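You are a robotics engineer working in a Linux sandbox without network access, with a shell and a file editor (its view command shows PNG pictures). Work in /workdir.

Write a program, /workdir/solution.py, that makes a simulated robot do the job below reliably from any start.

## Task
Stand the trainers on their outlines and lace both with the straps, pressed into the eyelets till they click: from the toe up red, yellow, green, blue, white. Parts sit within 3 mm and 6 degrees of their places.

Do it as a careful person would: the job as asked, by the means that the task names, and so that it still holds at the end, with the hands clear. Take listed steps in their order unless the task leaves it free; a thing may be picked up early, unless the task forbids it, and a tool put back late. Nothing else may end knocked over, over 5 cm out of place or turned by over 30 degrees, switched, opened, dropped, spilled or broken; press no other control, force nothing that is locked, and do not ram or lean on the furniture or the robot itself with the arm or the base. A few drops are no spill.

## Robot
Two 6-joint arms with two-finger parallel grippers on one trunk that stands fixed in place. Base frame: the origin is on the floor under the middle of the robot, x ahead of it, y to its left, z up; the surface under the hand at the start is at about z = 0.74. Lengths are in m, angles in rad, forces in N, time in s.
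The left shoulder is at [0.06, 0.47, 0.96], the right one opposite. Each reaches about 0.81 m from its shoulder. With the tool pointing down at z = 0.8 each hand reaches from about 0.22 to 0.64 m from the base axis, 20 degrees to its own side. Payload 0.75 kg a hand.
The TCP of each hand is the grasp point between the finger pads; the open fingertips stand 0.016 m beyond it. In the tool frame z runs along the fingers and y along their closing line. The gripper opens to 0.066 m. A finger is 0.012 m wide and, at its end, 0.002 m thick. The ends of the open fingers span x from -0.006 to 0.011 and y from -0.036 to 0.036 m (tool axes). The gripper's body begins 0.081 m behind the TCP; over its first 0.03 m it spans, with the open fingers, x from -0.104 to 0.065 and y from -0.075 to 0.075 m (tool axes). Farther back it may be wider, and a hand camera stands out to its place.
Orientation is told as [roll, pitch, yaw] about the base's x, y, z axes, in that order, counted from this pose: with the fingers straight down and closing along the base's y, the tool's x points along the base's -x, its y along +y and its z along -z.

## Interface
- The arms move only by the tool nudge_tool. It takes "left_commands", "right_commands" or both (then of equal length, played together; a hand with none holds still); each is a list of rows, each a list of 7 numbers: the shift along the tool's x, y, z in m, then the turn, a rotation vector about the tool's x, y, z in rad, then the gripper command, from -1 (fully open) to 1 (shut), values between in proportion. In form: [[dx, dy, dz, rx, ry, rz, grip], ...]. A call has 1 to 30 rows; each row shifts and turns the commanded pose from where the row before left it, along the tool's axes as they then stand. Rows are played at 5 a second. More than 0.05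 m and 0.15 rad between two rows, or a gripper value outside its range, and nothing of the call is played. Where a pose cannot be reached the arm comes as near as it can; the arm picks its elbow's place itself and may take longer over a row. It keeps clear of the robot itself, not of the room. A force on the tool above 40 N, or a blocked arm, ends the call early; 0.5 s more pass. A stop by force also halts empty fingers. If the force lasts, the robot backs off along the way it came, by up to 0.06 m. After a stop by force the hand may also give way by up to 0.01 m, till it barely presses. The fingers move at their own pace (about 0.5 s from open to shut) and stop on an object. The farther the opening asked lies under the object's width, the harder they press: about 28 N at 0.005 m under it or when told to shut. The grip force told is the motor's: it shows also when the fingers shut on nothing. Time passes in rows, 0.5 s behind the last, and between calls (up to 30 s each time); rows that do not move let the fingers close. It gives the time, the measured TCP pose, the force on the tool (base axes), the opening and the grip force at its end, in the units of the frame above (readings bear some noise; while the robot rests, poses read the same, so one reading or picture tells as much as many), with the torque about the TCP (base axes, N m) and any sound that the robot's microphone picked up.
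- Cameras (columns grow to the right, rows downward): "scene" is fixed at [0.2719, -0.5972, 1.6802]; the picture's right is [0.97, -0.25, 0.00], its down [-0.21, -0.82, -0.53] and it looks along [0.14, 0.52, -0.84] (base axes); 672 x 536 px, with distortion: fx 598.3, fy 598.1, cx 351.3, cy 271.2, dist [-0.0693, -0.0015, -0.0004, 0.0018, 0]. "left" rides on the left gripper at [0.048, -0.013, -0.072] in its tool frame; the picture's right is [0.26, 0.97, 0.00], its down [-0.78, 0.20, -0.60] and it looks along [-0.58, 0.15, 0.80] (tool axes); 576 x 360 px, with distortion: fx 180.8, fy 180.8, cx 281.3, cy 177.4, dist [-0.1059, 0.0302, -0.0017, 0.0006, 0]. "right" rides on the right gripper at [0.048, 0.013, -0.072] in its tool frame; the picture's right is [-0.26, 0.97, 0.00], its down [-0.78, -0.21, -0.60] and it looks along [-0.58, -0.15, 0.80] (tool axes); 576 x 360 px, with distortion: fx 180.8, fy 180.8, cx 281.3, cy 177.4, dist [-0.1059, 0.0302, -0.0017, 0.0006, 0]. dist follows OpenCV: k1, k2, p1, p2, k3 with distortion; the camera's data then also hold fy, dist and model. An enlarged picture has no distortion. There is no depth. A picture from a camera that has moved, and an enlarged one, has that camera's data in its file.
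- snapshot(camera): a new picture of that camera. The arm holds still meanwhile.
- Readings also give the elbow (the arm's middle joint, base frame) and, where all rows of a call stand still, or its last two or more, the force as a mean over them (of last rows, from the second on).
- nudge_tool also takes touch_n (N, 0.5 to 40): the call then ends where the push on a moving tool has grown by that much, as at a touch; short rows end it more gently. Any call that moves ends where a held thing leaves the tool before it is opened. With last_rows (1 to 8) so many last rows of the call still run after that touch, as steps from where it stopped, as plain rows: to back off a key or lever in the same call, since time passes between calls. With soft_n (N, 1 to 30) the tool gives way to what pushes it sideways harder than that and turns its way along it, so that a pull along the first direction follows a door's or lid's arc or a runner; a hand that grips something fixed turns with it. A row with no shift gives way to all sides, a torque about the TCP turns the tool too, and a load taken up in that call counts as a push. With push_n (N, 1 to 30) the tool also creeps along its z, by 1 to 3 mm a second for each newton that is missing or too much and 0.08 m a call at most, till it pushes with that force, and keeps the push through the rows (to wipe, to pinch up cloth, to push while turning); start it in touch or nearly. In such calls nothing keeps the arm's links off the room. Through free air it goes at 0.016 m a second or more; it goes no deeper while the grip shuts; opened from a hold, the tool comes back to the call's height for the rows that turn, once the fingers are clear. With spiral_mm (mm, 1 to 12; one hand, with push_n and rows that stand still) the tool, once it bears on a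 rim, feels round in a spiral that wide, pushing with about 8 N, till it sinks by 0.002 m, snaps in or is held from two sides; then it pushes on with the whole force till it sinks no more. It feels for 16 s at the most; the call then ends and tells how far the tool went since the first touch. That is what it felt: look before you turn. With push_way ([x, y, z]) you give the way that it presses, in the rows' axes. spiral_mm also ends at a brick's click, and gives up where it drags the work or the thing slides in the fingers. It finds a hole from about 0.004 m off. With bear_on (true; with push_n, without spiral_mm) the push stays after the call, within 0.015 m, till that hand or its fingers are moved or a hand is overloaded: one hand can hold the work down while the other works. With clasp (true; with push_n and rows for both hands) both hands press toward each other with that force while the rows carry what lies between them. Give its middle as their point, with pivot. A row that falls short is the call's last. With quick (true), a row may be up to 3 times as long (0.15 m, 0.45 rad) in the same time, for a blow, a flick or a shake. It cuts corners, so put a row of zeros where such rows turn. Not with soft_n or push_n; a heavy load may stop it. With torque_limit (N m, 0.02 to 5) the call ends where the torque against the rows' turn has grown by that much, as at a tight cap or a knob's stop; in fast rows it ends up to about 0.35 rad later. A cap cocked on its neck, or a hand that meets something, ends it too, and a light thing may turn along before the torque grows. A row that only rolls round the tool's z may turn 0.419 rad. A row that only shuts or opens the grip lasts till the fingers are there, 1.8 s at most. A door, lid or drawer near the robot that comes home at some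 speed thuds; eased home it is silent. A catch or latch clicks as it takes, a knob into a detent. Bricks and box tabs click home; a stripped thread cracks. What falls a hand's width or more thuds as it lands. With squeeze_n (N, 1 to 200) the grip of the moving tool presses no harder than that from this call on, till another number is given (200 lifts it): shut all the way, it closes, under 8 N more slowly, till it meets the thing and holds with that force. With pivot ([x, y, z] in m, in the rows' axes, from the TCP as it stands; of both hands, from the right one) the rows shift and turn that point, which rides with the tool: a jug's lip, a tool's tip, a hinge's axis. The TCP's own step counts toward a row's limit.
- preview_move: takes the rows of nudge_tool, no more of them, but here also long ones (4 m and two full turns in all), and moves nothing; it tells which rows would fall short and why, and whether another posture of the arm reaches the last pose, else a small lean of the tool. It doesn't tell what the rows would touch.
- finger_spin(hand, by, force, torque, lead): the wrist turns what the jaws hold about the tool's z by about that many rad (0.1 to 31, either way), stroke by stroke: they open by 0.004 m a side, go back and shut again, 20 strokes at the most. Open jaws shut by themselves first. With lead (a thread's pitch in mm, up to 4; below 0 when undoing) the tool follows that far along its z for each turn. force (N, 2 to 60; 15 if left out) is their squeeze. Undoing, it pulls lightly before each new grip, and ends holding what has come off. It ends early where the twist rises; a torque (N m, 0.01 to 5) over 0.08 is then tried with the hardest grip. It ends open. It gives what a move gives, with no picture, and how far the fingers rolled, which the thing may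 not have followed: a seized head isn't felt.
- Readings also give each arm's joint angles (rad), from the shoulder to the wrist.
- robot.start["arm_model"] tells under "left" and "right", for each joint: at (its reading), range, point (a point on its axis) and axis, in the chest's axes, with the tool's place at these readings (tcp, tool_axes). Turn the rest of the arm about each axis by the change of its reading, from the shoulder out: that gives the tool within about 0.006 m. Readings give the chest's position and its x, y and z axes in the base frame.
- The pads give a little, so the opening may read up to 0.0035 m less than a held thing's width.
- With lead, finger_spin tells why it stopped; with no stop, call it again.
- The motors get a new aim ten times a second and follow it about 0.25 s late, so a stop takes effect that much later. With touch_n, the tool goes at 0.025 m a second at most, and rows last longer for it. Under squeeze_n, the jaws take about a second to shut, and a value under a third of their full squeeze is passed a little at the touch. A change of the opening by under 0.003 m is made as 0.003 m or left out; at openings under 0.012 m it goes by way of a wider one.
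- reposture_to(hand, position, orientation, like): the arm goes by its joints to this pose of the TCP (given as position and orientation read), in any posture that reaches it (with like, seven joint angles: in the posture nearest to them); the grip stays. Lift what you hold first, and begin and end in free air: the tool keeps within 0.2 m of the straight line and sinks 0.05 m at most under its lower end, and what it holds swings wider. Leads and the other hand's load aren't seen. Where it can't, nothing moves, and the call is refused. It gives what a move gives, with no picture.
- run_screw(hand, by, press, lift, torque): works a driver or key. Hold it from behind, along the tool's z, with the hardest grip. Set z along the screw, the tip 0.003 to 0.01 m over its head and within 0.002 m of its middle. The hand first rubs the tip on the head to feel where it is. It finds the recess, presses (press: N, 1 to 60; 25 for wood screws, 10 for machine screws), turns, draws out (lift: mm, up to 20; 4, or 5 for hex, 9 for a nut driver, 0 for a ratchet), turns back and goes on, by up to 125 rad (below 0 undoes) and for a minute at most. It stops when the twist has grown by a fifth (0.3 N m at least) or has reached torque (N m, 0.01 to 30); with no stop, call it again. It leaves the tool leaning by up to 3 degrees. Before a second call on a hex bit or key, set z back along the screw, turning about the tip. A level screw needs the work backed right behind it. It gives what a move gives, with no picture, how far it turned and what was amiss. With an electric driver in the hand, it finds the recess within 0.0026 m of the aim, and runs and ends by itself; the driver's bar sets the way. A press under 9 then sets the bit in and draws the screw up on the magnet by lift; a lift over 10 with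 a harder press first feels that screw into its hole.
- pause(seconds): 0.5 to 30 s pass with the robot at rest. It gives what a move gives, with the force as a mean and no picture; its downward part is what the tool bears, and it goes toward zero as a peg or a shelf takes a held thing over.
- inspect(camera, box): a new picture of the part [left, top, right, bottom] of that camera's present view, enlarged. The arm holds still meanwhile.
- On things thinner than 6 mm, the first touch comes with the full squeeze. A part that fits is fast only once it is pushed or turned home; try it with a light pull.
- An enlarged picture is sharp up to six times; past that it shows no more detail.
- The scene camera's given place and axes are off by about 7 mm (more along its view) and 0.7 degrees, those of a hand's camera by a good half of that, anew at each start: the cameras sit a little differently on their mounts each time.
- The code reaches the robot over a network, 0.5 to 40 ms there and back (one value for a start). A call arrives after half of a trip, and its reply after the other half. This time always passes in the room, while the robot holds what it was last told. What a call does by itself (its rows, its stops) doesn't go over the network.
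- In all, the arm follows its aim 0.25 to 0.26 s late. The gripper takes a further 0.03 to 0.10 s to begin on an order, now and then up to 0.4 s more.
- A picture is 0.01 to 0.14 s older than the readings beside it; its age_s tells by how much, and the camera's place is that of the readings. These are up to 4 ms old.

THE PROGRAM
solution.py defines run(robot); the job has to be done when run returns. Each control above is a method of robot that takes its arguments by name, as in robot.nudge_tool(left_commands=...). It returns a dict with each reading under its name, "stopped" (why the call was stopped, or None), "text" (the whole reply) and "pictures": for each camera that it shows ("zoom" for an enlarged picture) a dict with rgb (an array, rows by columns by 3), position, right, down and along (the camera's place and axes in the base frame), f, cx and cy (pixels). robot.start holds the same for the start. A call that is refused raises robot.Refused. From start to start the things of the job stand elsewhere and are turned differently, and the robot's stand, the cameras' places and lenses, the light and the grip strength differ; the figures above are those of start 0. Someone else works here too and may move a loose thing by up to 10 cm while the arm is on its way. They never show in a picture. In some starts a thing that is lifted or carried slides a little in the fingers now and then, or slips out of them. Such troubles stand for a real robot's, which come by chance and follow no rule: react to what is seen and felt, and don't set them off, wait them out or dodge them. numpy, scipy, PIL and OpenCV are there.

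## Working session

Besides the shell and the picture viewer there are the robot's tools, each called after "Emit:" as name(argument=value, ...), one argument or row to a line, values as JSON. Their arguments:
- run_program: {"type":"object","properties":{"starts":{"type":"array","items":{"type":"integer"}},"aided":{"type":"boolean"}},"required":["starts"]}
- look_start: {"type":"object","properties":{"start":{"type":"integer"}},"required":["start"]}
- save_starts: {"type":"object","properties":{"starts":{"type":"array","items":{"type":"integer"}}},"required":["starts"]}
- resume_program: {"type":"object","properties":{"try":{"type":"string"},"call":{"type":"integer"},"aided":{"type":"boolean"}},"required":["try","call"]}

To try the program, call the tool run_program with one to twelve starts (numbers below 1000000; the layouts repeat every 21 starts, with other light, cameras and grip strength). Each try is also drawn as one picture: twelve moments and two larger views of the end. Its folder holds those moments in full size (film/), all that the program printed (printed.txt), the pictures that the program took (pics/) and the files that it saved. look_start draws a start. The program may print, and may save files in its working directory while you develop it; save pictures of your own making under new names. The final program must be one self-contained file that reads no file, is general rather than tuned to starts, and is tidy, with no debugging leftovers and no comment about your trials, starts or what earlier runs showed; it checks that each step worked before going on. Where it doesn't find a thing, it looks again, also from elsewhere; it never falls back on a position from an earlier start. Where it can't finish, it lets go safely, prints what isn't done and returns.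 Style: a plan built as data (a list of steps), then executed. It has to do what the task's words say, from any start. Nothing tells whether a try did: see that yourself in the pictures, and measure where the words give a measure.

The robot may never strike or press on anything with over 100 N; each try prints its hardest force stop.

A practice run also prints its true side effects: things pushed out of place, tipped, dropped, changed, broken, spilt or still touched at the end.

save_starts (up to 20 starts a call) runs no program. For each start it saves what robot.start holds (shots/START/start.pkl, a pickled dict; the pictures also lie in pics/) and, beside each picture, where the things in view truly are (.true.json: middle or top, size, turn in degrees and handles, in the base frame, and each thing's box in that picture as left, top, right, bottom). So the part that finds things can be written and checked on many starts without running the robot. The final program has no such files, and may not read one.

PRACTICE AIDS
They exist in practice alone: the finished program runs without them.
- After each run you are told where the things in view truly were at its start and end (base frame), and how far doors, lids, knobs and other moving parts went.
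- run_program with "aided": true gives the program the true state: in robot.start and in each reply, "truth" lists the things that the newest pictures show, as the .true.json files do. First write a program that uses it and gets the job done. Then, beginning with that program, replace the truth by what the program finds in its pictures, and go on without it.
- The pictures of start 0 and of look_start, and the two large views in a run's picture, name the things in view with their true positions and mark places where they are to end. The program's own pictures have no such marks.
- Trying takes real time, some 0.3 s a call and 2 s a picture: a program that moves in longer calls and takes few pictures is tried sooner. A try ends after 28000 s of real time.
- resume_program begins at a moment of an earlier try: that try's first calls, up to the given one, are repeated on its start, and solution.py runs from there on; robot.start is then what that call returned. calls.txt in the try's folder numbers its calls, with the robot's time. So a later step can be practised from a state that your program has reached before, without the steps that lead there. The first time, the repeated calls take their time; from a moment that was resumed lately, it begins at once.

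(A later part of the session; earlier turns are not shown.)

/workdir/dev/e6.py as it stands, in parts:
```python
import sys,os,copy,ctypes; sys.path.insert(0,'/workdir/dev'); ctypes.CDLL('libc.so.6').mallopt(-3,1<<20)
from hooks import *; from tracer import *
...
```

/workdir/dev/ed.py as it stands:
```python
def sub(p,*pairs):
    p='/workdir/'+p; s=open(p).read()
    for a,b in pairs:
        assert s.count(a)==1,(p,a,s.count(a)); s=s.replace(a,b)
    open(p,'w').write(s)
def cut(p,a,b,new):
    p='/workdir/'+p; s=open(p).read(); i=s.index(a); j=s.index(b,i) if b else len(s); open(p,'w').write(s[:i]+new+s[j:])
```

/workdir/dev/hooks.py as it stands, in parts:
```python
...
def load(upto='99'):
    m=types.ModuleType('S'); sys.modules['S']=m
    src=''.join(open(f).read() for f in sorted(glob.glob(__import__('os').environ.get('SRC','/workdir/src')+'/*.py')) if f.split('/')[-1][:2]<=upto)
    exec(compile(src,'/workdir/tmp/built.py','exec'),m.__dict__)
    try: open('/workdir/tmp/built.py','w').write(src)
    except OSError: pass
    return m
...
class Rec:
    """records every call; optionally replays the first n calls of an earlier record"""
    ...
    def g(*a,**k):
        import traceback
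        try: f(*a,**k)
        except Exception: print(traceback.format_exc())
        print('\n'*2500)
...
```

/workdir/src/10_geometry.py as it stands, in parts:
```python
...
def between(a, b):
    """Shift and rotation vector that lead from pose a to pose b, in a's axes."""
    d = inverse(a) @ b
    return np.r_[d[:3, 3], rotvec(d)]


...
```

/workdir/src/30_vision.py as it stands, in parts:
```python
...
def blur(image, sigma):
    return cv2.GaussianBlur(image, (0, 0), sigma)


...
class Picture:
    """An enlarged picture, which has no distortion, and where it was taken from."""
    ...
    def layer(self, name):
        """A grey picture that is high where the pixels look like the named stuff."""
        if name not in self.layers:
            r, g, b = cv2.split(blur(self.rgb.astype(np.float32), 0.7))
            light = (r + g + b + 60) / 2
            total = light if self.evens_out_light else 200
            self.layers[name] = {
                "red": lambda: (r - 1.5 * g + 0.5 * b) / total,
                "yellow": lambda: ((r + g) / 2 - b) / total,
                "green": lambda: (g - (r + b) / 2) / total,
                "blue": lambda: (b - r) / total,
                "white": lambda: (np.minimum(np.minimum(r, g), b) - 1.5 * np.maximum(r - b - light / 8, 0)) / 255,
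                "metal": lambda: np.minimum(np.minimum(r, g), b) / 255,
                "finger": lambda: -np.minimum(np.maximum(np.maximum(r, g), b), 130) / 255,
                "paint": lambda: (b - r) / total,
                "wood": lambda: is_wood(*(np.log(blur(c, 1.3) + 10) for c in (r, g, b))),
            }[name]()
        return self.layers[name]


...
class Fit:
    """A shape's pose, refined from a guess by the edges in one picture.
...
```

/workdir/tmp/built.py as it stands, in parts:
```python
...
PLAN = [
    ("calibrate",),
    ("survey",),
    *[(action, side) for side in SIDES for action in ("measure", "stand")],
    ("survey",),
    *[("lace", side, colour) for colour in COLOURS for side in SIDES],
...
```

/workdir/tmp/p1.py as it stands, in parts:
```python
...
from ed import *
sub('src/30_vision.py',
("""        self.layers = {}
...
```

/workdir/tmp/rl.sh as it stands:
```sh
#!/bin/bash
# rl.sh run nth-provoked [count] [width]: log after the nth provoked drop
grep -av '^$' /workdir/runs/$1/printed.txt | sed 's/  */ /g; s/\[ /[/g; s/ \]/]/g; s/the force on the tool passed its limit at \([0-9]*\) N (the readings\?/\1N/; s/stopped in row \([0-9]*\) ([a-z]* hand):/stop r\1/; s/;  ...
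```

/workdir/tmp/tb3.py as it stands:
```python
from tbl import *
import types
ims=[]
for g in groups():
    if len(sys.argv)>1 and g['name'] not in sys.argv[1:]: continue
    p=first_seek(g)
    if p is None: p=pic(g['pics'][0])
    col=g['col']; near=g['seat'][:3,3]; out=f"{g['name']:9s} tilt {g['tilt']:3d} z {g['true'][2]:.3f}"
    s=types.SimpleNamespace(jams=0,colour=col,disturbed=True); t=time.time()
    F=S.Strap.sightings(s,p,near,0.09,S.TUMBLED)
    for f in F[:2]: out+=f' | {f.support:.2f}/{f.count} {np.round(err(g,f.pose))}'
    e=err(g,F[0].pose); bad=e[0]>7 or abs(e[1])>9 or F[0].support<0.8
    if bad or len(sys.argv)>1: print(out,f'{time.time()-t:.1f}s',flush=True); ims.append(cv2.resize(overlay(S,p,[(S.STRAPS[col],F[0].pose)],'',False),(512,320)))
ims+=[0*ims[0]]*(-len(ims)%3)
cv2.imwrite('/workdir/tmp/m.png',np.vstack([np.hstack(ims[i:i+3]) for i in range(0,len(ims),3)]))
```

View /workdir/tmp/m.png

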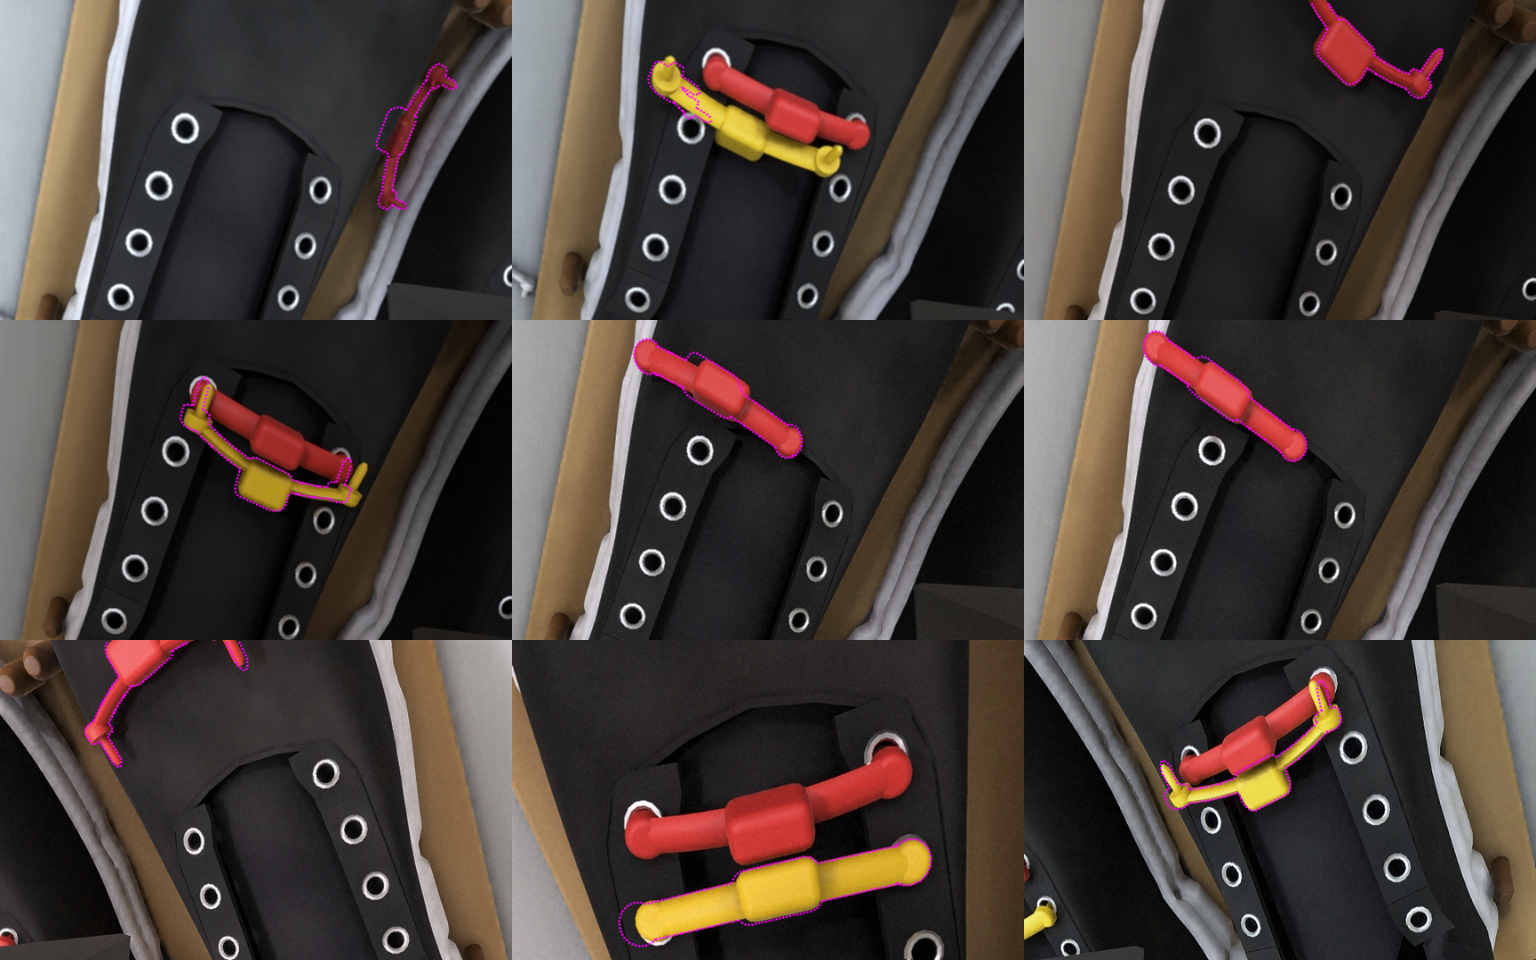

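```bash
cd /workdir; python3 - <<'E'
import sys; sys.path.insert(0,'dev')
from ed import *
sub('src/30_vision.py',('((r + g) / 2 - b) / total','(np.minimum(r, g) - b) / total'),('(g - (r + b) / 2) / total','(g - np.maximum(r, b)) / total'))
E
ls tmp/*.py | xargs -n1 basename | tr '\n' ' '; ls shots | wc -l; cd tmp; python3 tb3.py 1020y506 23y507 28y443 28y546 28y708 28y858 30y576 30y834 30y921 58y554
cat > lay.py <<'E'
"""replay a v2 run; compare yellow/green fits with the purer layers"""
import sys,os,copy; os.environ['SRC']='/workdir/tmp/src_v2'; sys.path.insert(0,'/workdir/dev')
from hooks import *
S=load(); run=sys.argv[1]
S.Picture.__getstate__=lambda p:dict(p.__dict__,layers={})
f=glob.glob(f'/workdir/runs/{run}/ck09*')[0]; c,k=pickle.load(open(f,'rb')); r=Rec(None,run,10**6); r.k=int(f.split('call')[1].split('_')[0])
c.robot=r
for a in c.arms.values(): a.robot=r
def pure(p,name):
    q=copy.copy(p); R,G,B=cv2.split(S.blur(p.rgb.astype(np.float32),0.7)); tot=(R+G+B+60)/2 if p.evens_out_light else 200
    q.layers=dict(p.layers,yellow=(np.minimum(R,G)-B)/tot,green=(G-np.maximum(R,B))/tot); return q
init=S.Fit.__init__; rows=[]
def fi(s,p,shape,stuff,*a,**k):
    init(s,p,shape,stuff,*a,**k)
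    if stuff in('yellow','green') and s.support>0.55:
        o=object.__new__(S.Fit); init(o,pure(p,stuff),shape,stuff,*a,**k); d=S.between(s.pose,o.pose)
        rows.append((stuff,'scene' if p.joints is None else 'even' if p.evens_out_light else 'plain',s.support,o.support,*d[:3]*1e3,*np.degrees(d[3:])))
S.Fit.__init__=fi
spot=S.spot_straps
def sp(p,col,*a):
    o=spot(p,col,*a)
    if p.joints is None and col in('yellow','green'):
        n=spot(pure(p,col),col,*a); print(' ',col,[(round(float(s),2),*map(int,g[0][:2,3]*100)) for s,g in o[:3]],'->',[(round(float(s),2),*map(int,g[0][:2,3]*100)) for s,g in n[:3]])
    return o
S.spot_straps=sp
try:
    for task in S.PLAN[9:13]: getattr(c,task[0])(*task[1:]); r.pause(seconds=.5)
except Exception as e: print('stop',repr(e)[:80])
for key in sorted({x[:2] for x in rows}):
    V=np.array([x[2:] for x in rows if x[:2]==key]); print(run,key,len(V),V.mean(0).round(2),'rms',np.sqrt((V[:,2:]**2).mean(0)).round(1))
E
mkdir -p rp; cd rp; for r in 083_start101 083_start143 083_start97 083_start63; do python3 ../lay.py $r & [ $r = 083_start143 ] && wait; done | cut -c1-190; wait
```

```text
an57.py ba2.py bench.py bench2.py bench3.py bench4.py bench5.py benchh.py board.py board2.py body.py build.py built.py calls.py carve.py choose.py choose2.py choose3.py choose4.py crop.py d2.py dbg1.py dry.py ed1.py ed2.py ed3.py edit1.py edit2.py ev2.py ev3.py ev4.py ev5.py evalfit.py f1.py f2.py f3.py f4.py fl.py gbench.py gmulti.py grab.py gstat.py gview.py holds.py home.py k.py lead.py looks.py mem.py mkb.py mont.py mount.py p1.py p2.py plan.py pops.py pops2.py pops3.py press_stats.py prev.py prop.py pull.py pull2.py q.py r1.py r2.py r3.py r4.py r5.py rank.py replay.py rj.py rp1.py sheet.py slips.py smoke.py snaps.py snaps2.py solution_v1.py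 solution_v2.py sp.py spot1.py spot2.py spot3.py spot4.py stand.py survey.py t.py t152.py target.py tb1.py tb2.py tb3.py tbl.py variant.py wide.py 20
1020y506  tilt 134 z 0.842 | 0.85/128 [3. 0.] | 0.46/35 [ 74. -25.] 1.6s
23y507    tilt  88 z 0.839 | 0.94/165 [4. 2.] | 0.48/31 [71. 20.] 1.5s
28y443    tilt  47 z 0.842 | 0.95/251 [ 3. -2.] | 0.57/42 [94. 41.] 2.0s
28y546    tilt  84 z 0.827 | 0.95/171 [ 3. -3.] | 0.47/14 [ 64. -20.] 2.1s
28y708    tilt  33 z 0.842 | 0.68/141 [ 8. -2.] | 0.37/38 [80. 52.] 1.3s
28y858    tilt 110 z 0.833 | 0.97/172 [3. 1.] | 0.45/26 [ 98. -59.] 1.5s
30y576    tilt  41 z 0.842 | 0.95/150 [ 1. -1.] | 0.49/32 [90. 22.] 1.7s
30y834    tilt  88 z 0.839 | 0.97/162 [3. 2.] | 0.48/30 [73. 36.] 1.6s
30y921    tilt  90 z 0.839 | 0.90/154 [3. 1.] | 0.43/29 [72. 36.] 1.6s
58y554    tilt  88 z 0.840 | 0.97/167 [2. 2.] | 0.43/23 [ 91. -18.] 1.6s
  yellow [(0.94, 65, -35), (0.82, 88, -7), (0.75, 48, -2)] -> [(0.93, 66, -34), (0.78, 87, -8), (0.74, 48, -2)]
stop AssertionError((265, 'preview_move', 'nudge_tool'))
083_start101 ('yellow', 'even') 6 [ 0.93  0.93  0.02 -0.13  0.02  0.02  0.01  0.04] rms [0.  0.2 0.  0.1 0.  0.1]
083_start101 ('yellow', 'plain') 1 [ 0.84  0.86 -0.01 -0.   -0.    0.29  0.02 -0.2 ] rms [0.  0.  0.  0.3 0.  0.2]
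083_start101 ('yellow', 'scene') 1 [ 0.93  0.91  0.05 -0.08  0.02 -0.01 -0.05 -0.01] rms [0.1 0.1 0.  0.  0.  0. ]
  yellow [(0.93, 65, -33), (0.85, 74, -8), (0.82, 85, -3)] -> [(0.92, 65, -33), (0.78, 83, -6), (0.73, 44, -33)]
  yellow [(0.9, 59, 42), (0.87, 79, 13), (0.84, 74, -8)] -> [(0.88, 59, 42), (0.84, 79, 13), (0.73, 59, 47)]
stop AssertionError((359, 'preview_move', 'nudge_tool'))
083_start143 ('yellow', 'even') 22 [ 0.96  0.96  0.   -0.07  0.01 -0.03 -0.   -0.01] rms [0.  0.1 0.  0.1 0.  0. ]
083_start143 ('yellow', 'plain') 9 [ 0.91  0.91 -0.   -0.01  0.    0.09 -0.01  0.01] rms [0.  0.  0.  0.1 0.  0.1]
083_start143 ('yellow', 'scene') 3 [ 0.83  0.85  0.02 -0.02 -0.   -0.01 -0.01  0.01] rms [0. 0. 0. 0. 0. 0.]
  yellow [(0.97, 69, -24), (0.84, 85, -14), (0.8, 84, -17)] -> [(0.97, 69, -24), (0.81, 84, -14), (0.72, 78, -17)]
stop AssertionError((279, 'preview_move', 'nudge_tool'))
083_start97 ('yellow', 'even') 7 [ 0.96  0.96  0.1  -0.15  0.   -0.01 -0.    0.05] rms [0.1 0.2 0.  0.  0.  0.1]
083_start97 ('yellow', 'plain') 1 [ 0.95  0.95  0.04 -0.04  0.01 -0.02 -0.    0.02] rms [0. 0. 0. 0. 0. 0.]
083_start97 ('yellow', 'scene') 3 [ 0.91  0.9   0.09 -0.08 -0.05  0.04  0.02 -0.01] rms [0.1 0.1 0.  0.  0.  0. ]
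  yellow [(0.84, 84, -9), (0.83, 60, -35), (0.83, 45, -2)] -> [(0.88, 60, -35), (0.81, 46, 0), (0.57, 60, -39)]
  yellow [(0.99, 72, 29), (0.89, 80, 9), (0.79, 57, 0)] -> [(0.98, 72, 29), (0.89, 80, 9), (0.68, 44, 9)]
  green [(0.98, 69, -34), (0.45, 68, -44), (0.34, 61, -45)] -> [(0.97, 69, -34), (0.44, 68, -44), (0.37, 61, -45)]
  green [(0.98, 30, 30), (0.76, 39, 52), (0.68, 74, 49)] -> [(0.98, 30, 30), (0.75, 39, 52), (0.71, 74, 49)]
083_start63 ('green', 'even') 13 [ 0.96  0.96 -0.02  0.11  0.02 -0.03 -0.   -0.06] rms [0.  0.1 0.  0.1 0.  0.1]
083_start63 ('green', 'plain') 19 [ 0.95  0.95 -0.   -0.03 -0.02  0.08 -0.02  0.02] rms [0.  0.1 0.1 0.2 0.  0.1]
083_start63 ('green', 'scene') 6 [ 0.9   0.89 -0.04  0.12  0.1  -0.05 -0.04  0.01] rms [0.  0.1 0.1 0.1 0.  0. ]
083_start63 ('yellow', 'even') 19 [ 0.91  0.9   0.01 -0.05  0.01  0.11  0.07  0.02] rms [0.  0.1 0.1 0.1 0.1 0.1]
083_start63 ('yellow', 'plain') 15 [ 0.88  0.88 -0.   -0.02 -0.01  0.17 -0.01  0.03] rms [0.  0.  0.  0.2 0.  0.1]
083_start63 ('yellow', 'scene') 3 [ 0.78  0.79  0.01 -0.04 -0.05  0.02  0.04 -0.06] rms [0.  0.1 0.1 0.  0.1 0.1]
```

```bash
cd /workdir; tmp/rl.sh 085_start25 2 400 120 | grep -a "grasp\|pinch\|lift\|confirm True\|note\|FAILED" | head -24; echo; tmp/rl.sh 085_start28 6 400 120 | grep -a "grasp\|pinch\|lift\|confirm True\|note\|FAILED\|put_aside\|thread\|mend" | head -30;  echo; tmp/rl.sh 085_start31 2 400 120 | grep -a "grasp\|pinch\|lift\|note\|FAILED\|put_aside\|thread\|mend" | head -30
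```

```text
248s confirm True sup 0.63/79 [0.509 -0.114 0.843] yaw-86 up[-0.39 -0.56 0.73]
 grasp L-ends slant46 lean0 flip-1 askew0 trouble 0.05 kerb -87.0 jams 0
252s pinch False w26.1
257s confirm True sup 0.63/79 [0.508 -0.114 0.844] yaw-86 up[-0.38 -0.56 0.73]
 grasp L-ends slant46 lean0 flip1 askew0 trouble 0.23 kerb -87.9 jams 0
263s pinch False w26.1
273s confirm True sup 0.60/77 [0.508 -0.114 0.844] yaw-86 up[-0.38 -0.56 0.73]
 grasp S-wid slant-0 lean0 flip-1 askew0 trouble 0.00 kerb -89.6 jams 0
278s pinch False w18.6
284s confirm True sup 0.61/78 [0.513 -0.111 0.824] yaw-91 up[-0.44 -0.23 0.87]
 grasp S-wid slant-0 lean0 flip1 askew0 trouble 0.00 kerb -70.7 jams 0
294s pinch False w18.9
302s confirm True sup 0.60/77 [0.508 -0.114 0.844] yaw-86 up[-0.38 -0.56 0.73]
 grasp S-wid slant-0 lean0 flip1 askew0 trouble 0.00 kerb -89.2 jams 0
313s pinch False w0.0
322s confirm True sup 0.62/79 [0.508 -0.114 0.844] yaw-87 up[-0.39 -0.56 0.73]
 grasp S-wid slant-0 lean28 flip1 askew0 trouble 0.00 kerb -90.3 jams 0
333s pinch False w0.0
343s confirm True sup 0.61/78 [0.508 -0.114 0.843] yaw-86 up[-0.38 -0.56 0.73]
 grasp S-wid slant-0 lean28 flip-1 askew0 trouble 0.00 kerb -89.7 jams 0
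352s pinch False w0.0
361s confirm True sup 0.63/80 [0.508 -0.114 0.844] yaw-86 up[-0.38 -0.57 0.73]
 grasp S-ends slant-0 lean0 flip-1 askew0 trouble 0.00 kerb -86.5 jams 0
365s pinch False w25.5

546s confirm True sup 0.73/153 [0.484 -0.064 0.838] yaw70 up[0.95 -0.1 -0.3]
 grasp S-ends slant102 lean0 flip1 askew0 trouble 0.00 kerb -67.5 jams 0
553s pinch False w25.7
558s confirm True sup 0.72/154 [0.485 -0.062 0.835] yaw70 up[0.94 -0.08 -0.33]
 grasp S-ends slant102 lean0 flip-1 askew0 trouble 0.02 kerb -64.2 jams 0
566s pinch False w25.7
574s confirm True sup 0.72/140 [0.485 -0.062 0.835] yaw70 up[0.88 -0.32 0.34]
 grasp S-hgt slant90 lean0 flip-1 askew0 trouble 0.00 kerb -76.5 jams 0
ATTEMPT FAILED the right arm cannot reach there
580s pinch False w20.1
586s confirm True sup 0.76/159 [0.484 -0.063 0.838] yaw70 up[0.95 -0.09 -0.3]
 grasp S-wid slant-180 lean-28 flip1 askew0 trouble 0.01 kerb -70.2 jams 0
596s pinch False w18.6
606s confirm True sup 0.75/155 [0.484 -0.064 0.837] yaw70 up[0.95 -0.1 -0.31]
 grasp S-wid slant-180 lean-28 flip-1 askew0 trouble 0.03 kerb -68.5 jams 0
613s pinch False w19.2
619s confirm True sup 0.74/148 [0.484 -0.064 0.836] yaw70 up[0.95 -0.11 -0.29]
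 grasp S-hgt slant90 lean-15 flip1 askew0 trouble 0.06 kerb -70.9 jams 0
628s pinch False w20.8
635s confirm True sup 0.73/156 [0.485 -0.063 0.836] yaw70 up[0.94 -0.09 -0.31]
 grasp S-hgt slant90 lean-15 flip-1 askew0 trouble 0.14 kerb -70.8 jams 0
641s pinch False w20.5
647s confirm True sup 0.75/142 [0.485 -0.061 0.836] yaw70 up[0.91 -0.33 0.27]
 grasp S-hgt slant90 lean0 flip1 askew0 trouble 0.00 kerb -77.0 jams 0
661s pinch True w10.2
664s lift True w10.2
676s put_aside True [0.277 -0.117 0.744] yaw160 up[0.34 0.94 0.]
 grasp L-ends slant54 lean0 flip1 askew0 trouble 0.00 kerb -99.0 jams 0
686s pinch True w14.9
688s lift True w14.9

 grasp L-ends slant60 lean0 flip1 askew0 trouble 0.01 kerb -81.5 jams 0
210s pinch False w26.0
 grasp L-ends slant54 lean0 flip-1 askew0 trouble 0.12 kerb -82.0 jams 0
ATTEMPT FAILED the right arm cannot reach there
221s pinch False w26.0
 grasp S-hgt slant90 lean0 flip-1 askew0 trouble 0.00 kerb -70.9 jams 0
ATTEMPT FAILED the right arm cannot reach there
235s pinch False w20.5
 grasp S-hgt slant90 lean28 flip1 askew0 trouble 0.07 kerb -79.1 jams 0
251s pinch False w20.5
 grasp S-hgt slant90 lean28 flip-1 askew0 trouble 0.05 kerb -80.9 jams 0
266s pinch True w10.0
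269s lift True w10.0
279s put_aside True [0.358 -0.243 0.744] yaw80 up[0.98 -0.17 0.01]
 grasp L-ends slant54 lean0 flip1 askew0 trouble 0.00 kerb -99.0 jams 0
290s pinch True w14.7
291s lift True w14.7
313s note right snap F [-1.4 -0.3 32.4]
318s note right pop F [-5.2 -5.2 -1.6]
320s thread True [1.9 17.8 15.4] [-3. -0.1 -1.4] F[13.8 14.1 -7.7]
 grasp L-ends slant54 lean0 flip1 askew0 trouble 0.00 kerb -77.9 jams 0
336s pinch True w14.7
339s lift True w14.7
354s note right snap F [5.5 10.7 29.9]
360s note right pop F [-6.5 -10.3 -0.2]
361s thread True [2.4 21.5 13.4] [-1.9 -0.2 1.] F[11.9 13.2 -8.1]
361s mend MEND left done ['red']
 grasp L-ends slant54 lean0 flip1 askew0 trouble 0.00 kerb -76.7 jams 0
379s pinch True w14.7
382s lift True w14.7
```

```bash
cd /workdir; python3 tmp/pops3.py 060,062,071,075,079,080,082,083,085,086,087 >/dev/null 2>&1; python3 - <<'E'
import pickle,numpy as np
R=pickle.load(open('/workdir/tmp/pops3.pkl','rb'))
np.set_printoptions(precision=1,suppress=True,linewidth=200)
import collections
print(collections.Counter((r['col'],r['pop']) for r in R if r['pop']),len(R))
R=[r for r in R if r['col']=='l-red' and int(r['run'][:3])>=75]
for r in sorted(R,key=lambda r:(-r['pop'],r['run'])): print('POP' if r['pop'] else '   ',r['run'].ljust(8),r['g'][5:7],'bef',r['before'][:6],'shoe',r['before'][6:12],'seat',r['seat'][[1,2,3,5]],'hold',r['hold'][1:])
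E
```

```text
Counter({('l-red', True): 17, ('l-blue', True): 1, ('l-yellow', True): 1}) 348
POP 075:165  54 bef [ 0.3 -0.9  0.8 -0.6  0.7 -0.1] shoe [-0.2  2.3 -2.2  0.5 -0.7  0.1] seat [-0.8  0.1 -2.  -0.4] hold [-0.   0.2 -4.3 -0.6  1.7]
POP 082:1010 60 bef [ 0.2 -0.9  1.2 -1.7  0.4 -0.7] shoe [ 0.3  0.2 -1.9  0.4 -0.2  0.5] seat [-1.   0.  -2.7 -1. ] hold [-0.7  0.2 -5.1 -1.5  1.2]
POP 082:1010 54 bef [ 0.3 -0.8  1.5 -0.8  0.5 -0.6] shoe [-1.  -0.3 -1.9  0.4 -0.3  0. ] seat [-0.8  0.1 -2.3 -0.3] hold [ 0.4 -0.1 -2.9 -1.1  1.4]
POP 083:58   54 bef [ 0.2 -1.   1.5 -0.4  0.1 -0.8] shoe [-0.4  0.6 -2.4  0.4 -0.4  0.2] seat [-0.9  0.  -1.6 -1.1] hold [-0.9  0.1 -6.3 -1.5  1.5]
POP 085:24   54 bef [ 0.4 -0.9  1.4 -0.7  0.2 -0.7] shoe [ 1.5  2.5 -2.   0.5 -0.6 -0.4] seat [-0.8  0.  -2.1  0.1] hold [-0.2  0.1 -4.  -1.4  2.1]
POP 085:24   54 bef [ 0.1 -0.7  1.1 -1.4  0.4 -0.8] shoe [ 0.3  1.9 -2.1  0.6 -0.4 -0.5] seat [-0.8  0.  -2.6 -0.4] hold [-1.6  2.5  5.  -0.2  2.6]
POP 085:24   54 bef [ 0.2 -1.   1.5 -0.3  0.2 -0.6] shoe [ 0.8  3.1 -2.2  0.6 -0.8  0.2] seat [-0.9  0.  -1.9 -0.8] hold [ 1.7  0.1 -5.9 -1.4  2.3]
POP 085:24   54 bef [ 0.2 -0.9  1.1 -1.1  0.4 -0.9] shoe [-1.1  1.5 -2.2  0.6 -0.5 -0.8] seat [-1.5  0.2 -1.8 -0.9] hold [-4.2  5.3  3.8 -1.1  1.2]
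POP 085:24   54 bef [ 0.3 -1.1  1.2 -0.8  0.6 -1. ] shoe [-1.3  1.1 -2.2  0.6 -0.7 -0.5] seat [-1.2 -0.  -2.2 -1.8] hold [ 1.2 -0.2  4.3 -1.3  0.4]
POP 085:24   54 bef [ 0.1 -0.8  1.5 -0.7  0.6 -0.6] shoe [-0.3  1.9 -1.9  0.6 -0.7 -0.6] seat [-2.  -0.4 -2.2 -0.2] hold [-3.8  4.9  4.5 -0.7  2.5]
POP 085:24   54 bef [ 0.1 -1.   1.2 -0.8  0.3 -0.8] shoe [-1.1  1.4 -2.1  0.6 -0.5 -0.8] seat [-1.1 -0.  -2.1 -1.5] hold [ 1.9 -0.4  4.4 -1.8  1. ]
POP 085:31   54 bef [ 0.3 -0.8  1.8 -0.1  0.5 -0.9] shoe [ 1.5  2.3 -2.7  0.1  0.   0.1] seat [-1.  -0.  -3.  -1.3] hold [ 0.2 -0.  -3.7  0.3  1.3]
POP 085:31   54 bef [ 0.2 -0.5  1.2 -0.1  0.2 -0. ] shoe [ 1.1  2.1 -3.1 -0.   0.1 -0.1] seat [-0.4  0.  -2.1  1.1] hold [ 2.8 -0.   4.7 -0.6  3.3]
POP 085:31   54 bef [ 0.  -0.8  1.4 -1.3  0.5 -0.7] shoe [-0.4  1.4 -2.9  0.1  0.1 -0.4] seat [-0.8 -0.1 -3.  -0.6] hold [-0.7  0.2 -4.6  0.1  1.1]
    075:138  50 bef [-0.  -1.7  1.2 -1.  -0.1 -0.1] shoe [ 0.4 -0.  -2.9  0.3 -0.2  0.3] seat [-1.1 -0.2 -2.1  0.1] hold [-0.5 -2.5 -3.7 -0.4  0.3]
    075:140  46 bef [-0.2 -1.2  1.4 -0.3  0.3 -0.7] shoe [ 0.5  1.  -1.6  0.3 -0.8  0.1] seat [-1.2 -0.2 -1.  -0.9] hold [ 2.5 -0.7 -2.8 -0.3  0.6]
    075:143  66 bef [ 0.3 -1.6  1.1 -0.5  0.  -0.2] shoe [-1.2  0.4 -2.5  0.1 -0.5 -0. ] seat [-1.1 -0.1 -1.2  0. ] hold [-0.  -1.9 -2.1 -0.2  0.5]
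    075:148  54 bef [ 0.4 -1.6  1.2 -0.6  0.2 -0.5] shoe [-1.   2.4 -2.2  0.3 -0.5  0.6] seat [-1.2 -0.2 -1.5 -0.2] hold [-0.4 -0.  -4.3 -1.   0.5]
    075:150  60 bef [ 0.2 -1.6  1.1 -0.6  0.4 -0.5] shoe [ 0.6  1.7 -2.6  0.1 -0.6  0. ] seat [-1.2 -0.2 -1.8 -0.9] hold [-0.5 -0.1 -4.5 -0.6  0.3]
    075:151  60 bef [ 0.  -0.9  1.1 -1.2  0.5 -0.6] shoe [-1.8 -0.2 -2.8  0.4 -0.2  0. ] seat [-1.1 -0.2 -2.1 -1.2] hold [-0.3  0.2 -4.5 -0.5  0.4]
    075:152  60 bef [ 0.5 -1.   1.  -1.   0.  -0.6] shoe [-1.1  2.9 -2.7  0.2 -0.5  0.1] seat [-1.2 -0.2 -1.8 -0.7] hold [ 0.   0.2 -2.6  0.3  0.3]
    075:165  54 bef [ 0.7 -0.9  1.2 -0.4 -0.5 -0.1] shoe [ 0.5  1.6 -3.7  0.2 -0.4 -0.5] seat [-0.7 -0.7  0.7  0.3] hold [ 0.5 -0.3  2.  -0.2  0.9]
    075:98   66 bef [ 0.1 -0.8  1.1 -0.4  0.1  0.3] shoe [-0.7  0.  -3.3 -0.2 -0.  -0.1] seat [-0.9 -0.1 -1.2  0. ] hold [-0.2  0.1 -4.  -1.6  2.7]
    083:101  54 bef [ 0.4 -1.   1.1 -1.   0.3 -1.1] shoe [ 0.7  2.  -3.   0.1  0.1  0.1] seat [-1.1 -0.1 -1.7 -0.8] hold [-1.3  0.7 -3.5  0.4  0.7]
    083:1010 60 bef [ 0.4 -1.4  1.7 -0.3  0.  -0.7] shoe [ 0.7  0.3 -2.2  0.3 -0.2  0.1] seat [-0.9 -0.1 -2.  -0.3] hold [-0.8  0.2 -7.1  0.4  0.4]
    083:143  54 bef [ 0.2 -1.2  1.3 -0.4  0.  -0.8] shoe [ 0.9  0.2 -2.8  0.1 -0.4 -0. ] seat [-1.1 -0.2 -1.5 -0.5] hold [-0.1  0.1 -4.4 -0.5  1.1]
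    083:150  54 bef [ 0.2 -1.4  1.1 -0.7  0.3 -0.7] shoe [ 0.3  1.3 -3.   0.2 -0.5  0.2] seat [-1.1 -0.1 -1.6 -0.9] hold [-0.5  0.  -4.5 -1.1  0.9]
    083:32   54 bef [-0.3 -1.2  1.2 -0.7  0.4 -0.4] shoe [ 1.1  0.8 -2.3  0.5 -0.5  0.4] seat [-1.1 -0.1 -1.3  0.1] hold [-0.6  0.2 -5.  -0.6  0.8]
    083:58   54 bef [ 0.3 -1.   1.5 -0.6  0.2 -0.7] shoe [ 2.1 -0.2 -2.2  0.4 -0.3  0.6] seat [-0.9 -0.1 -1.8 -1. ] hold [-0.5 -0.1 -3.9 -0.8  1.7]
    083:63   54 bef [ 0.5 -1.5  1.7 -0.   0.5 -0.4] shoe [ 0.5  1.8 -2.2  0.5 -0.9  0.4] seat [-1.  -0.1 -2.  -0.4] hold [-0.5  0.2 -5.1 -0.1  0.4]
    083:97   54 bef [ 0.2 -1.2  1.2 -0.5  0.3 -0.2] shoe [-0.5  0.2 -2.6 -0.3 -0.5  0. ] seat [-0.9 -0.2 -2.  -0.3] hold [-0.4  0.  -3.4 -1.   1.2]
    083:98   66 bef [-0.1 -0.9  1.  -0.6  0.  -0.3] shoe [-1.8  0.3 -2.9 -0.1 -0.  -0. ] seat [-0.8 -0.1 -1.3  0.1] hold [-0.4  0.1 -3.8 -1.3  1.8]
    085:1020 54 bef [-0.2 -0.5  1.5 -0.6  0.4  0.1] shoe [-1.2 -0.1 -2.7  0.4  0.1  1.5] seat [-0.9 -0.2 -2.7  1.1] hold [-0.7 -1.2 -5.4 -0.4  1.1]
    085:22   54 bef [ 0.4 -1.   0.7 -0.5 -0.1 -0.3] shoe [-1.  -0.7 -2.6  0.  -0.4 -0.3] seat [-0.7 -0.  -1.2  0.2] hold [-1.4  0.9 -3.4  0.   0.9]
    085:23   54 bef [ 0.5 -0.9  1.3 -0.6  0.7 -0.3] shoe [-0.5  1.7 -2.6  0.2 -0.1 -0.4] seat [-1.  -0.2 -1.8 -0.6] hold [-0.7  0.  -5.4 -1.1  1. ]
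    085:27   60 bef [-0.1 -1.4  1.2 -0.2  0.4 -0.5] shoe [-1.5  0.6 -3.   0.1 -0.4 -0.2] seat [-1.3 -0.2 -2.  -0.9] hold [-0.7  0.1 -4.4 -0.3 -0.1]
    085:28   54 bef [ 0.3 -1.   1.4 -0.6 -0.  -0.5] shoe [ 1.3  0.9 -2.9  0.3 -0.4 -0.1] seat [-0.8 -0.3 -2.3 -0.4] hold [-0.4  0.3 -5.7 -1.3  1.3]
    085:30   54 bef [ 0.3 -1.2  1.7 -0.4  0.3 -0.4] shoe [ 0.7  3.5 -2.6  0.6 -0.5 -0.1] seat [-0.6  0.3 -0.4 -0.3] hold [-0.6  0.1 -5.4 -0.8  0.9]
    085:58   60 bef [ 0.3 -1.5  1.4 -0.9  0.4 -0.1] shoe [ 3.2  3.1 -2.   0.3 -0.4 -0.2] seat [-1.2 -0.2 -2.3 -0. ] hold [-1.1  0.1 -5.5 -0.4  0.4]
    086:24   46 bef [ 0.2 -1.4  1.2 -0.4  0.3 -0.5] shoe [ 1.1  1.9 -2.3  0.7 -0.7  0.5] seat [-0.8  0.  -0.1 -0.3] hold [ 2.4 -0.6 -2.7 -1.7  1.7]
    087:24   54 bef [ 0.1 -1.3  1.4 -0.4  0.5 -0.7] shoe [ 0.9  2.8 -2.3  0.7 -0.6  0.2] seat [-1.  -0.1 -1.4 -0.4] hold [-1.4  0.5 -4.6 -1.1  1.3]
```

```bash
cd /workdir; python3 - <<'E'
import pickle,numpy as np
R=pickle.load(open('/workdir/tmp/pops3.pkl','rb'))
np.set_printoptions(precision=2,suppress=True,linewidth=200)
R=[r for r in R if int(r['run'][:3])>=75 and not r['early'] and len(r['before'])>=18]
def feat(r): return np.r_[r['before'][:6],r['seat'],r['shoe']-r['before'][6:12],r['hold']-r['before'][-6:],r['before'][-6:],r['F'][:3]]
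names='bx by bz brx bry brz sx sy sz srx sry srz dsx dsy dsz dsrx dsry dsrz dhx dhy dhz dhrx dhry dhrz hx hy hz hrx hry hrz Fx Fy Fz'.split()
G={'POP':[r for r in R if r['col']=='l-red' and r['pop']],'l-red':[r for r in R if r['col']=='l-red' and not r['pop']],'r-red':[r for r in R if r['col']=='r-red'],'l-yel':[r for r in R if r['col']=='l-yellow'],'l-grn':[r for r in R if r['col']=='l-green']}
V={k:np.array([feat(r) for r in v]) for k,v in G.items()}
print('     ',*[f'{k}({len(v)})'.rjust(13) for k,v in V.items()])
for i,n in enumerate(names):
    a,b=V['POP'][:,i],V['l-red'][:,i]; auc=((a[:,None]>b).mean()+(a[:,None]>=b).mean())/2
    print(n.ljust(5),*[f'{np.median(v[:,i]):6.2f} ±{(np.percentile(v[:,i],84)-np.percentile(v[:,i],16))/2:4.2f} ' for v in V.values()],f'auc {auc:.2f}')
E
```

```text
            POP(14)     l-red(27)     r-red(26)     l-yel(20)     l-grn(17)
bx      0.20 ±0.10    0.20 ±0.24   -0.30 ±0.25    0.15 ±0.15    0.10 ±0.25  auc 0.46
by     -0.90 ±0.10   -1.20 ±0.30   -1.25 ±0.35   -1.10 ±0.45   -1.00 ±0.40  auc 0.84
bz      1.30 ±0.20    1.20 ±0.19    1.25 ±0.25    1.30 ±0.25    1.20 ±0.30  auc 0.59
brx    -0.75 ±0.49   -0.60 ±0.23   -0.50 ±0.40   -0.80 ±0.68   -0.50 ±0.29  auc 0.36
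bry     0.40 ±0.20    0.30 ±0.20    0.00 ±0.15    0.10 ±0.25    0.20 ±0.20  auc 0.72
brz    -0.70 ±0.15   -0.50 ±0.29    0.30 ±0.30   -0.50 ±0.30   -0.30 ±0.45  auc 0.25
sx     -0.10 ±0.09   -0.10 ±0.05    0.05 ±0.05   -0.10 ±0.05   -0.10 ±0.10  auc 0.57
sy     -0.90 ±0.20   -1.00 ±0.20   -1.10 ±0.10   -0.90 ±0.20   -1.00 ±0.17  auc 0.58
sz      0.00 ±0.05   -0.20 ±0.05   -0.10 ±0.15   -0.20 ±0.05   -0.20 ±0.30  auc 0.85
srx    -2.15 ±0.39   -1.70 ±0.44   -1.60 ±0.35   -1.90 ±0.29   -1.40 ±1.30  auc 0.17
sry    -0.20 ±0.20   -0.10 ±0.10    0.20 ±0.10   -0.10 ±0.15    0.00 ±0.20  auc 0.32
srz    -0.70 ±0.54   -0.30 ±0.50    0.10 ±0.50   -0.40 ±0.74   -0.20 ±0.64  auc 0.33
dsx    -0.75 ±1.04    0.10 ±1.08    0.10 ±0.85   -0.35 ±1.20    0.10 ±0.72  auc 0.30
dsy    -0.45 ±0.79   -0.20 ±0.83    0.90 ±1.00   -0.45 ±0.60   -0.20 ±0.42  auc 0.35
dsz     0.15 ±0.40    0.00 ±0.20    0.10 ±0.25    0.05 ±0.25    0.30 ±0.54  auc 0.60
dsrx    0.00 ±0.20    0.00 ±0.10    0.05 ±0.15    0.00 ±0.10    0.10 ±0.32  auc 0.55
dsry   -0.10 ±0.25   -0.20 ±0.20   -0.15 ±0.45   -0.10 ±0.20   -0.20 ±0.22  auc 0.54
dsrz   -0.35 ±0.40   -0.20 ±0.28    0.25 ±0.30   -0.10 ±0.25    0.00 ±0.27  auc 0.40
dhx     0.20 ±0.10    0.10 ±0.14    0.00 ±0.15    0.00 ±0.20    0.10 ±0.10  auc 0.78
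dhy    -0.60 ±0.75   -0.40 ±0.15   -0.50 ±0.45   -0.50 ±0.34   -0.50 ±0.25  auc 0.24
dhz     0.70 ±1.18    0.60 ±0.58    0.70 ±0.80    0.60 ±0.69    0.50 ±0.37  auc 0.52
dhrx   -2.50 ±0.38   -1.90 ±0.50   -2.05 ±0.55   -1.75 ±0.50   -1.30 ±1.53  auc 0.20
dhry   -0.60 ±0.44   -0.10 ±0.47    0.10 ±0.45   -0.15 ±0.25   -0.30 ±0.27  auc 0.30
dhrz   -0.05 ±0.29   -0.10 ±0.33    0.10 ±0.40    0.20 ±0.44    0.00 ±0.59  auc 0.43
hx     -0.20 ±0.15   -0.10 ±0.15    0.10 ±0.20    0.00 ±0.15   -0.10 ±0.10  auc 0.34
hy      0.45 ±1.18    0.00 ±0.29   -0.10 ±0.45    0.10 ±0.35   -0.30 ±0.65  auc 0.73
hz     -0.50 ±0.29   -0.70 ±0.78   -0.85 ±0.40   -0.80 ±0.88   -0.70 ±0.29  auc 0.67
hrx    -0.40 ±5.14   -2.30 ±0.83   -2.65 ±1.30   -2.15 ±0.88   -2.30 ±1.49  auc 0.69
hry    -0.30 ±0.69   -0.30 ±0.54    0.10 ±0.90   -0.35 ±0.60   -0.40 ±0.49  auc 0.53
hrz     1.55 ±0.45    0.80 ±0.40   -0.35 ±0.65    0.70 ±0.55    0.40 ±0.80  auc 0.90
Fx      4.35 ±3.79    4.30 ±5.95    7.00 ±5.95    8.35 ±4.49    8.30 ±6.84  auc 0.46
Fy      4.20 ±5.53    6.40 ±7.82   -7.55 ±8.15    8.25 ±3.74    8.70 ±8.45  auc 0.47
Fz     27.75 ±2.52   27.50 ±1.27   27.15 ±2.55   26.85 ±2.03   26.90 ±1.99  auc 0.61
```

```bash
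cd /workdir; ls; wc -l src/* tmp/solution_v2.py; cat solution.py; cat tmp/build.py
```

```text
dev
pics
runs
shots
solution.py
src
start0
tmp
   116 src/10_geometry.py
   179 src/20_shapes.py
   283 src/30_vision.py
   370 src/40_arm.py
    46 src/50_calibration.py
   201 src/60_spotting.py
   201 src/70_trainer.py
    91 src/75_grasps.py
   532 src/80_strap.py
   152 src/90_main.py
  2156 tmp/solution_v2.py
  4327 total
import sys; sys.path.insert(0,'/workdir/dev'); import e25
def run(robot): e25.run(robot)
import glob,ast,re,collections
text='\n\n\n'.join(open(f).read().strip('\n') for f in sorted(glob.glob('/workdir/src/*.py')))+'\n'
open('/workdir/solution.py','w').write(text)
t=ast.parse(text)
defs=collections.Counter()
for n in ast.walk(t):
    if isinstance(n,(ast.FunctionDef,ast.ClassDef)): defs[n.name]+=1
for n in t.body:
    if isinstance(n,ast.Assign):
        for x in ast.walk(n.targets[0]):
            if isinstance(x,ast.Name): defs[x.id]+=1
for n in ast.walk(t):
    if isinstance(n,ast.Attribute) and isinstance(n.ctx,ast.Store): defs[n.attr]+=1
print('maybe unused:',[k for k,v in defs.items() if len(re.findall(r'\b'+k+r'\b',text))<=v and not k.startswith('__')])
print('lines',text.count('\n'),'long',[i+1 for i,l in enumerate(text.split('\n')) if len(l)>120])
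print('io:',re.findall(r'open\(|pickle|imread|imwrite|import sys|import os|print\(',text))
```

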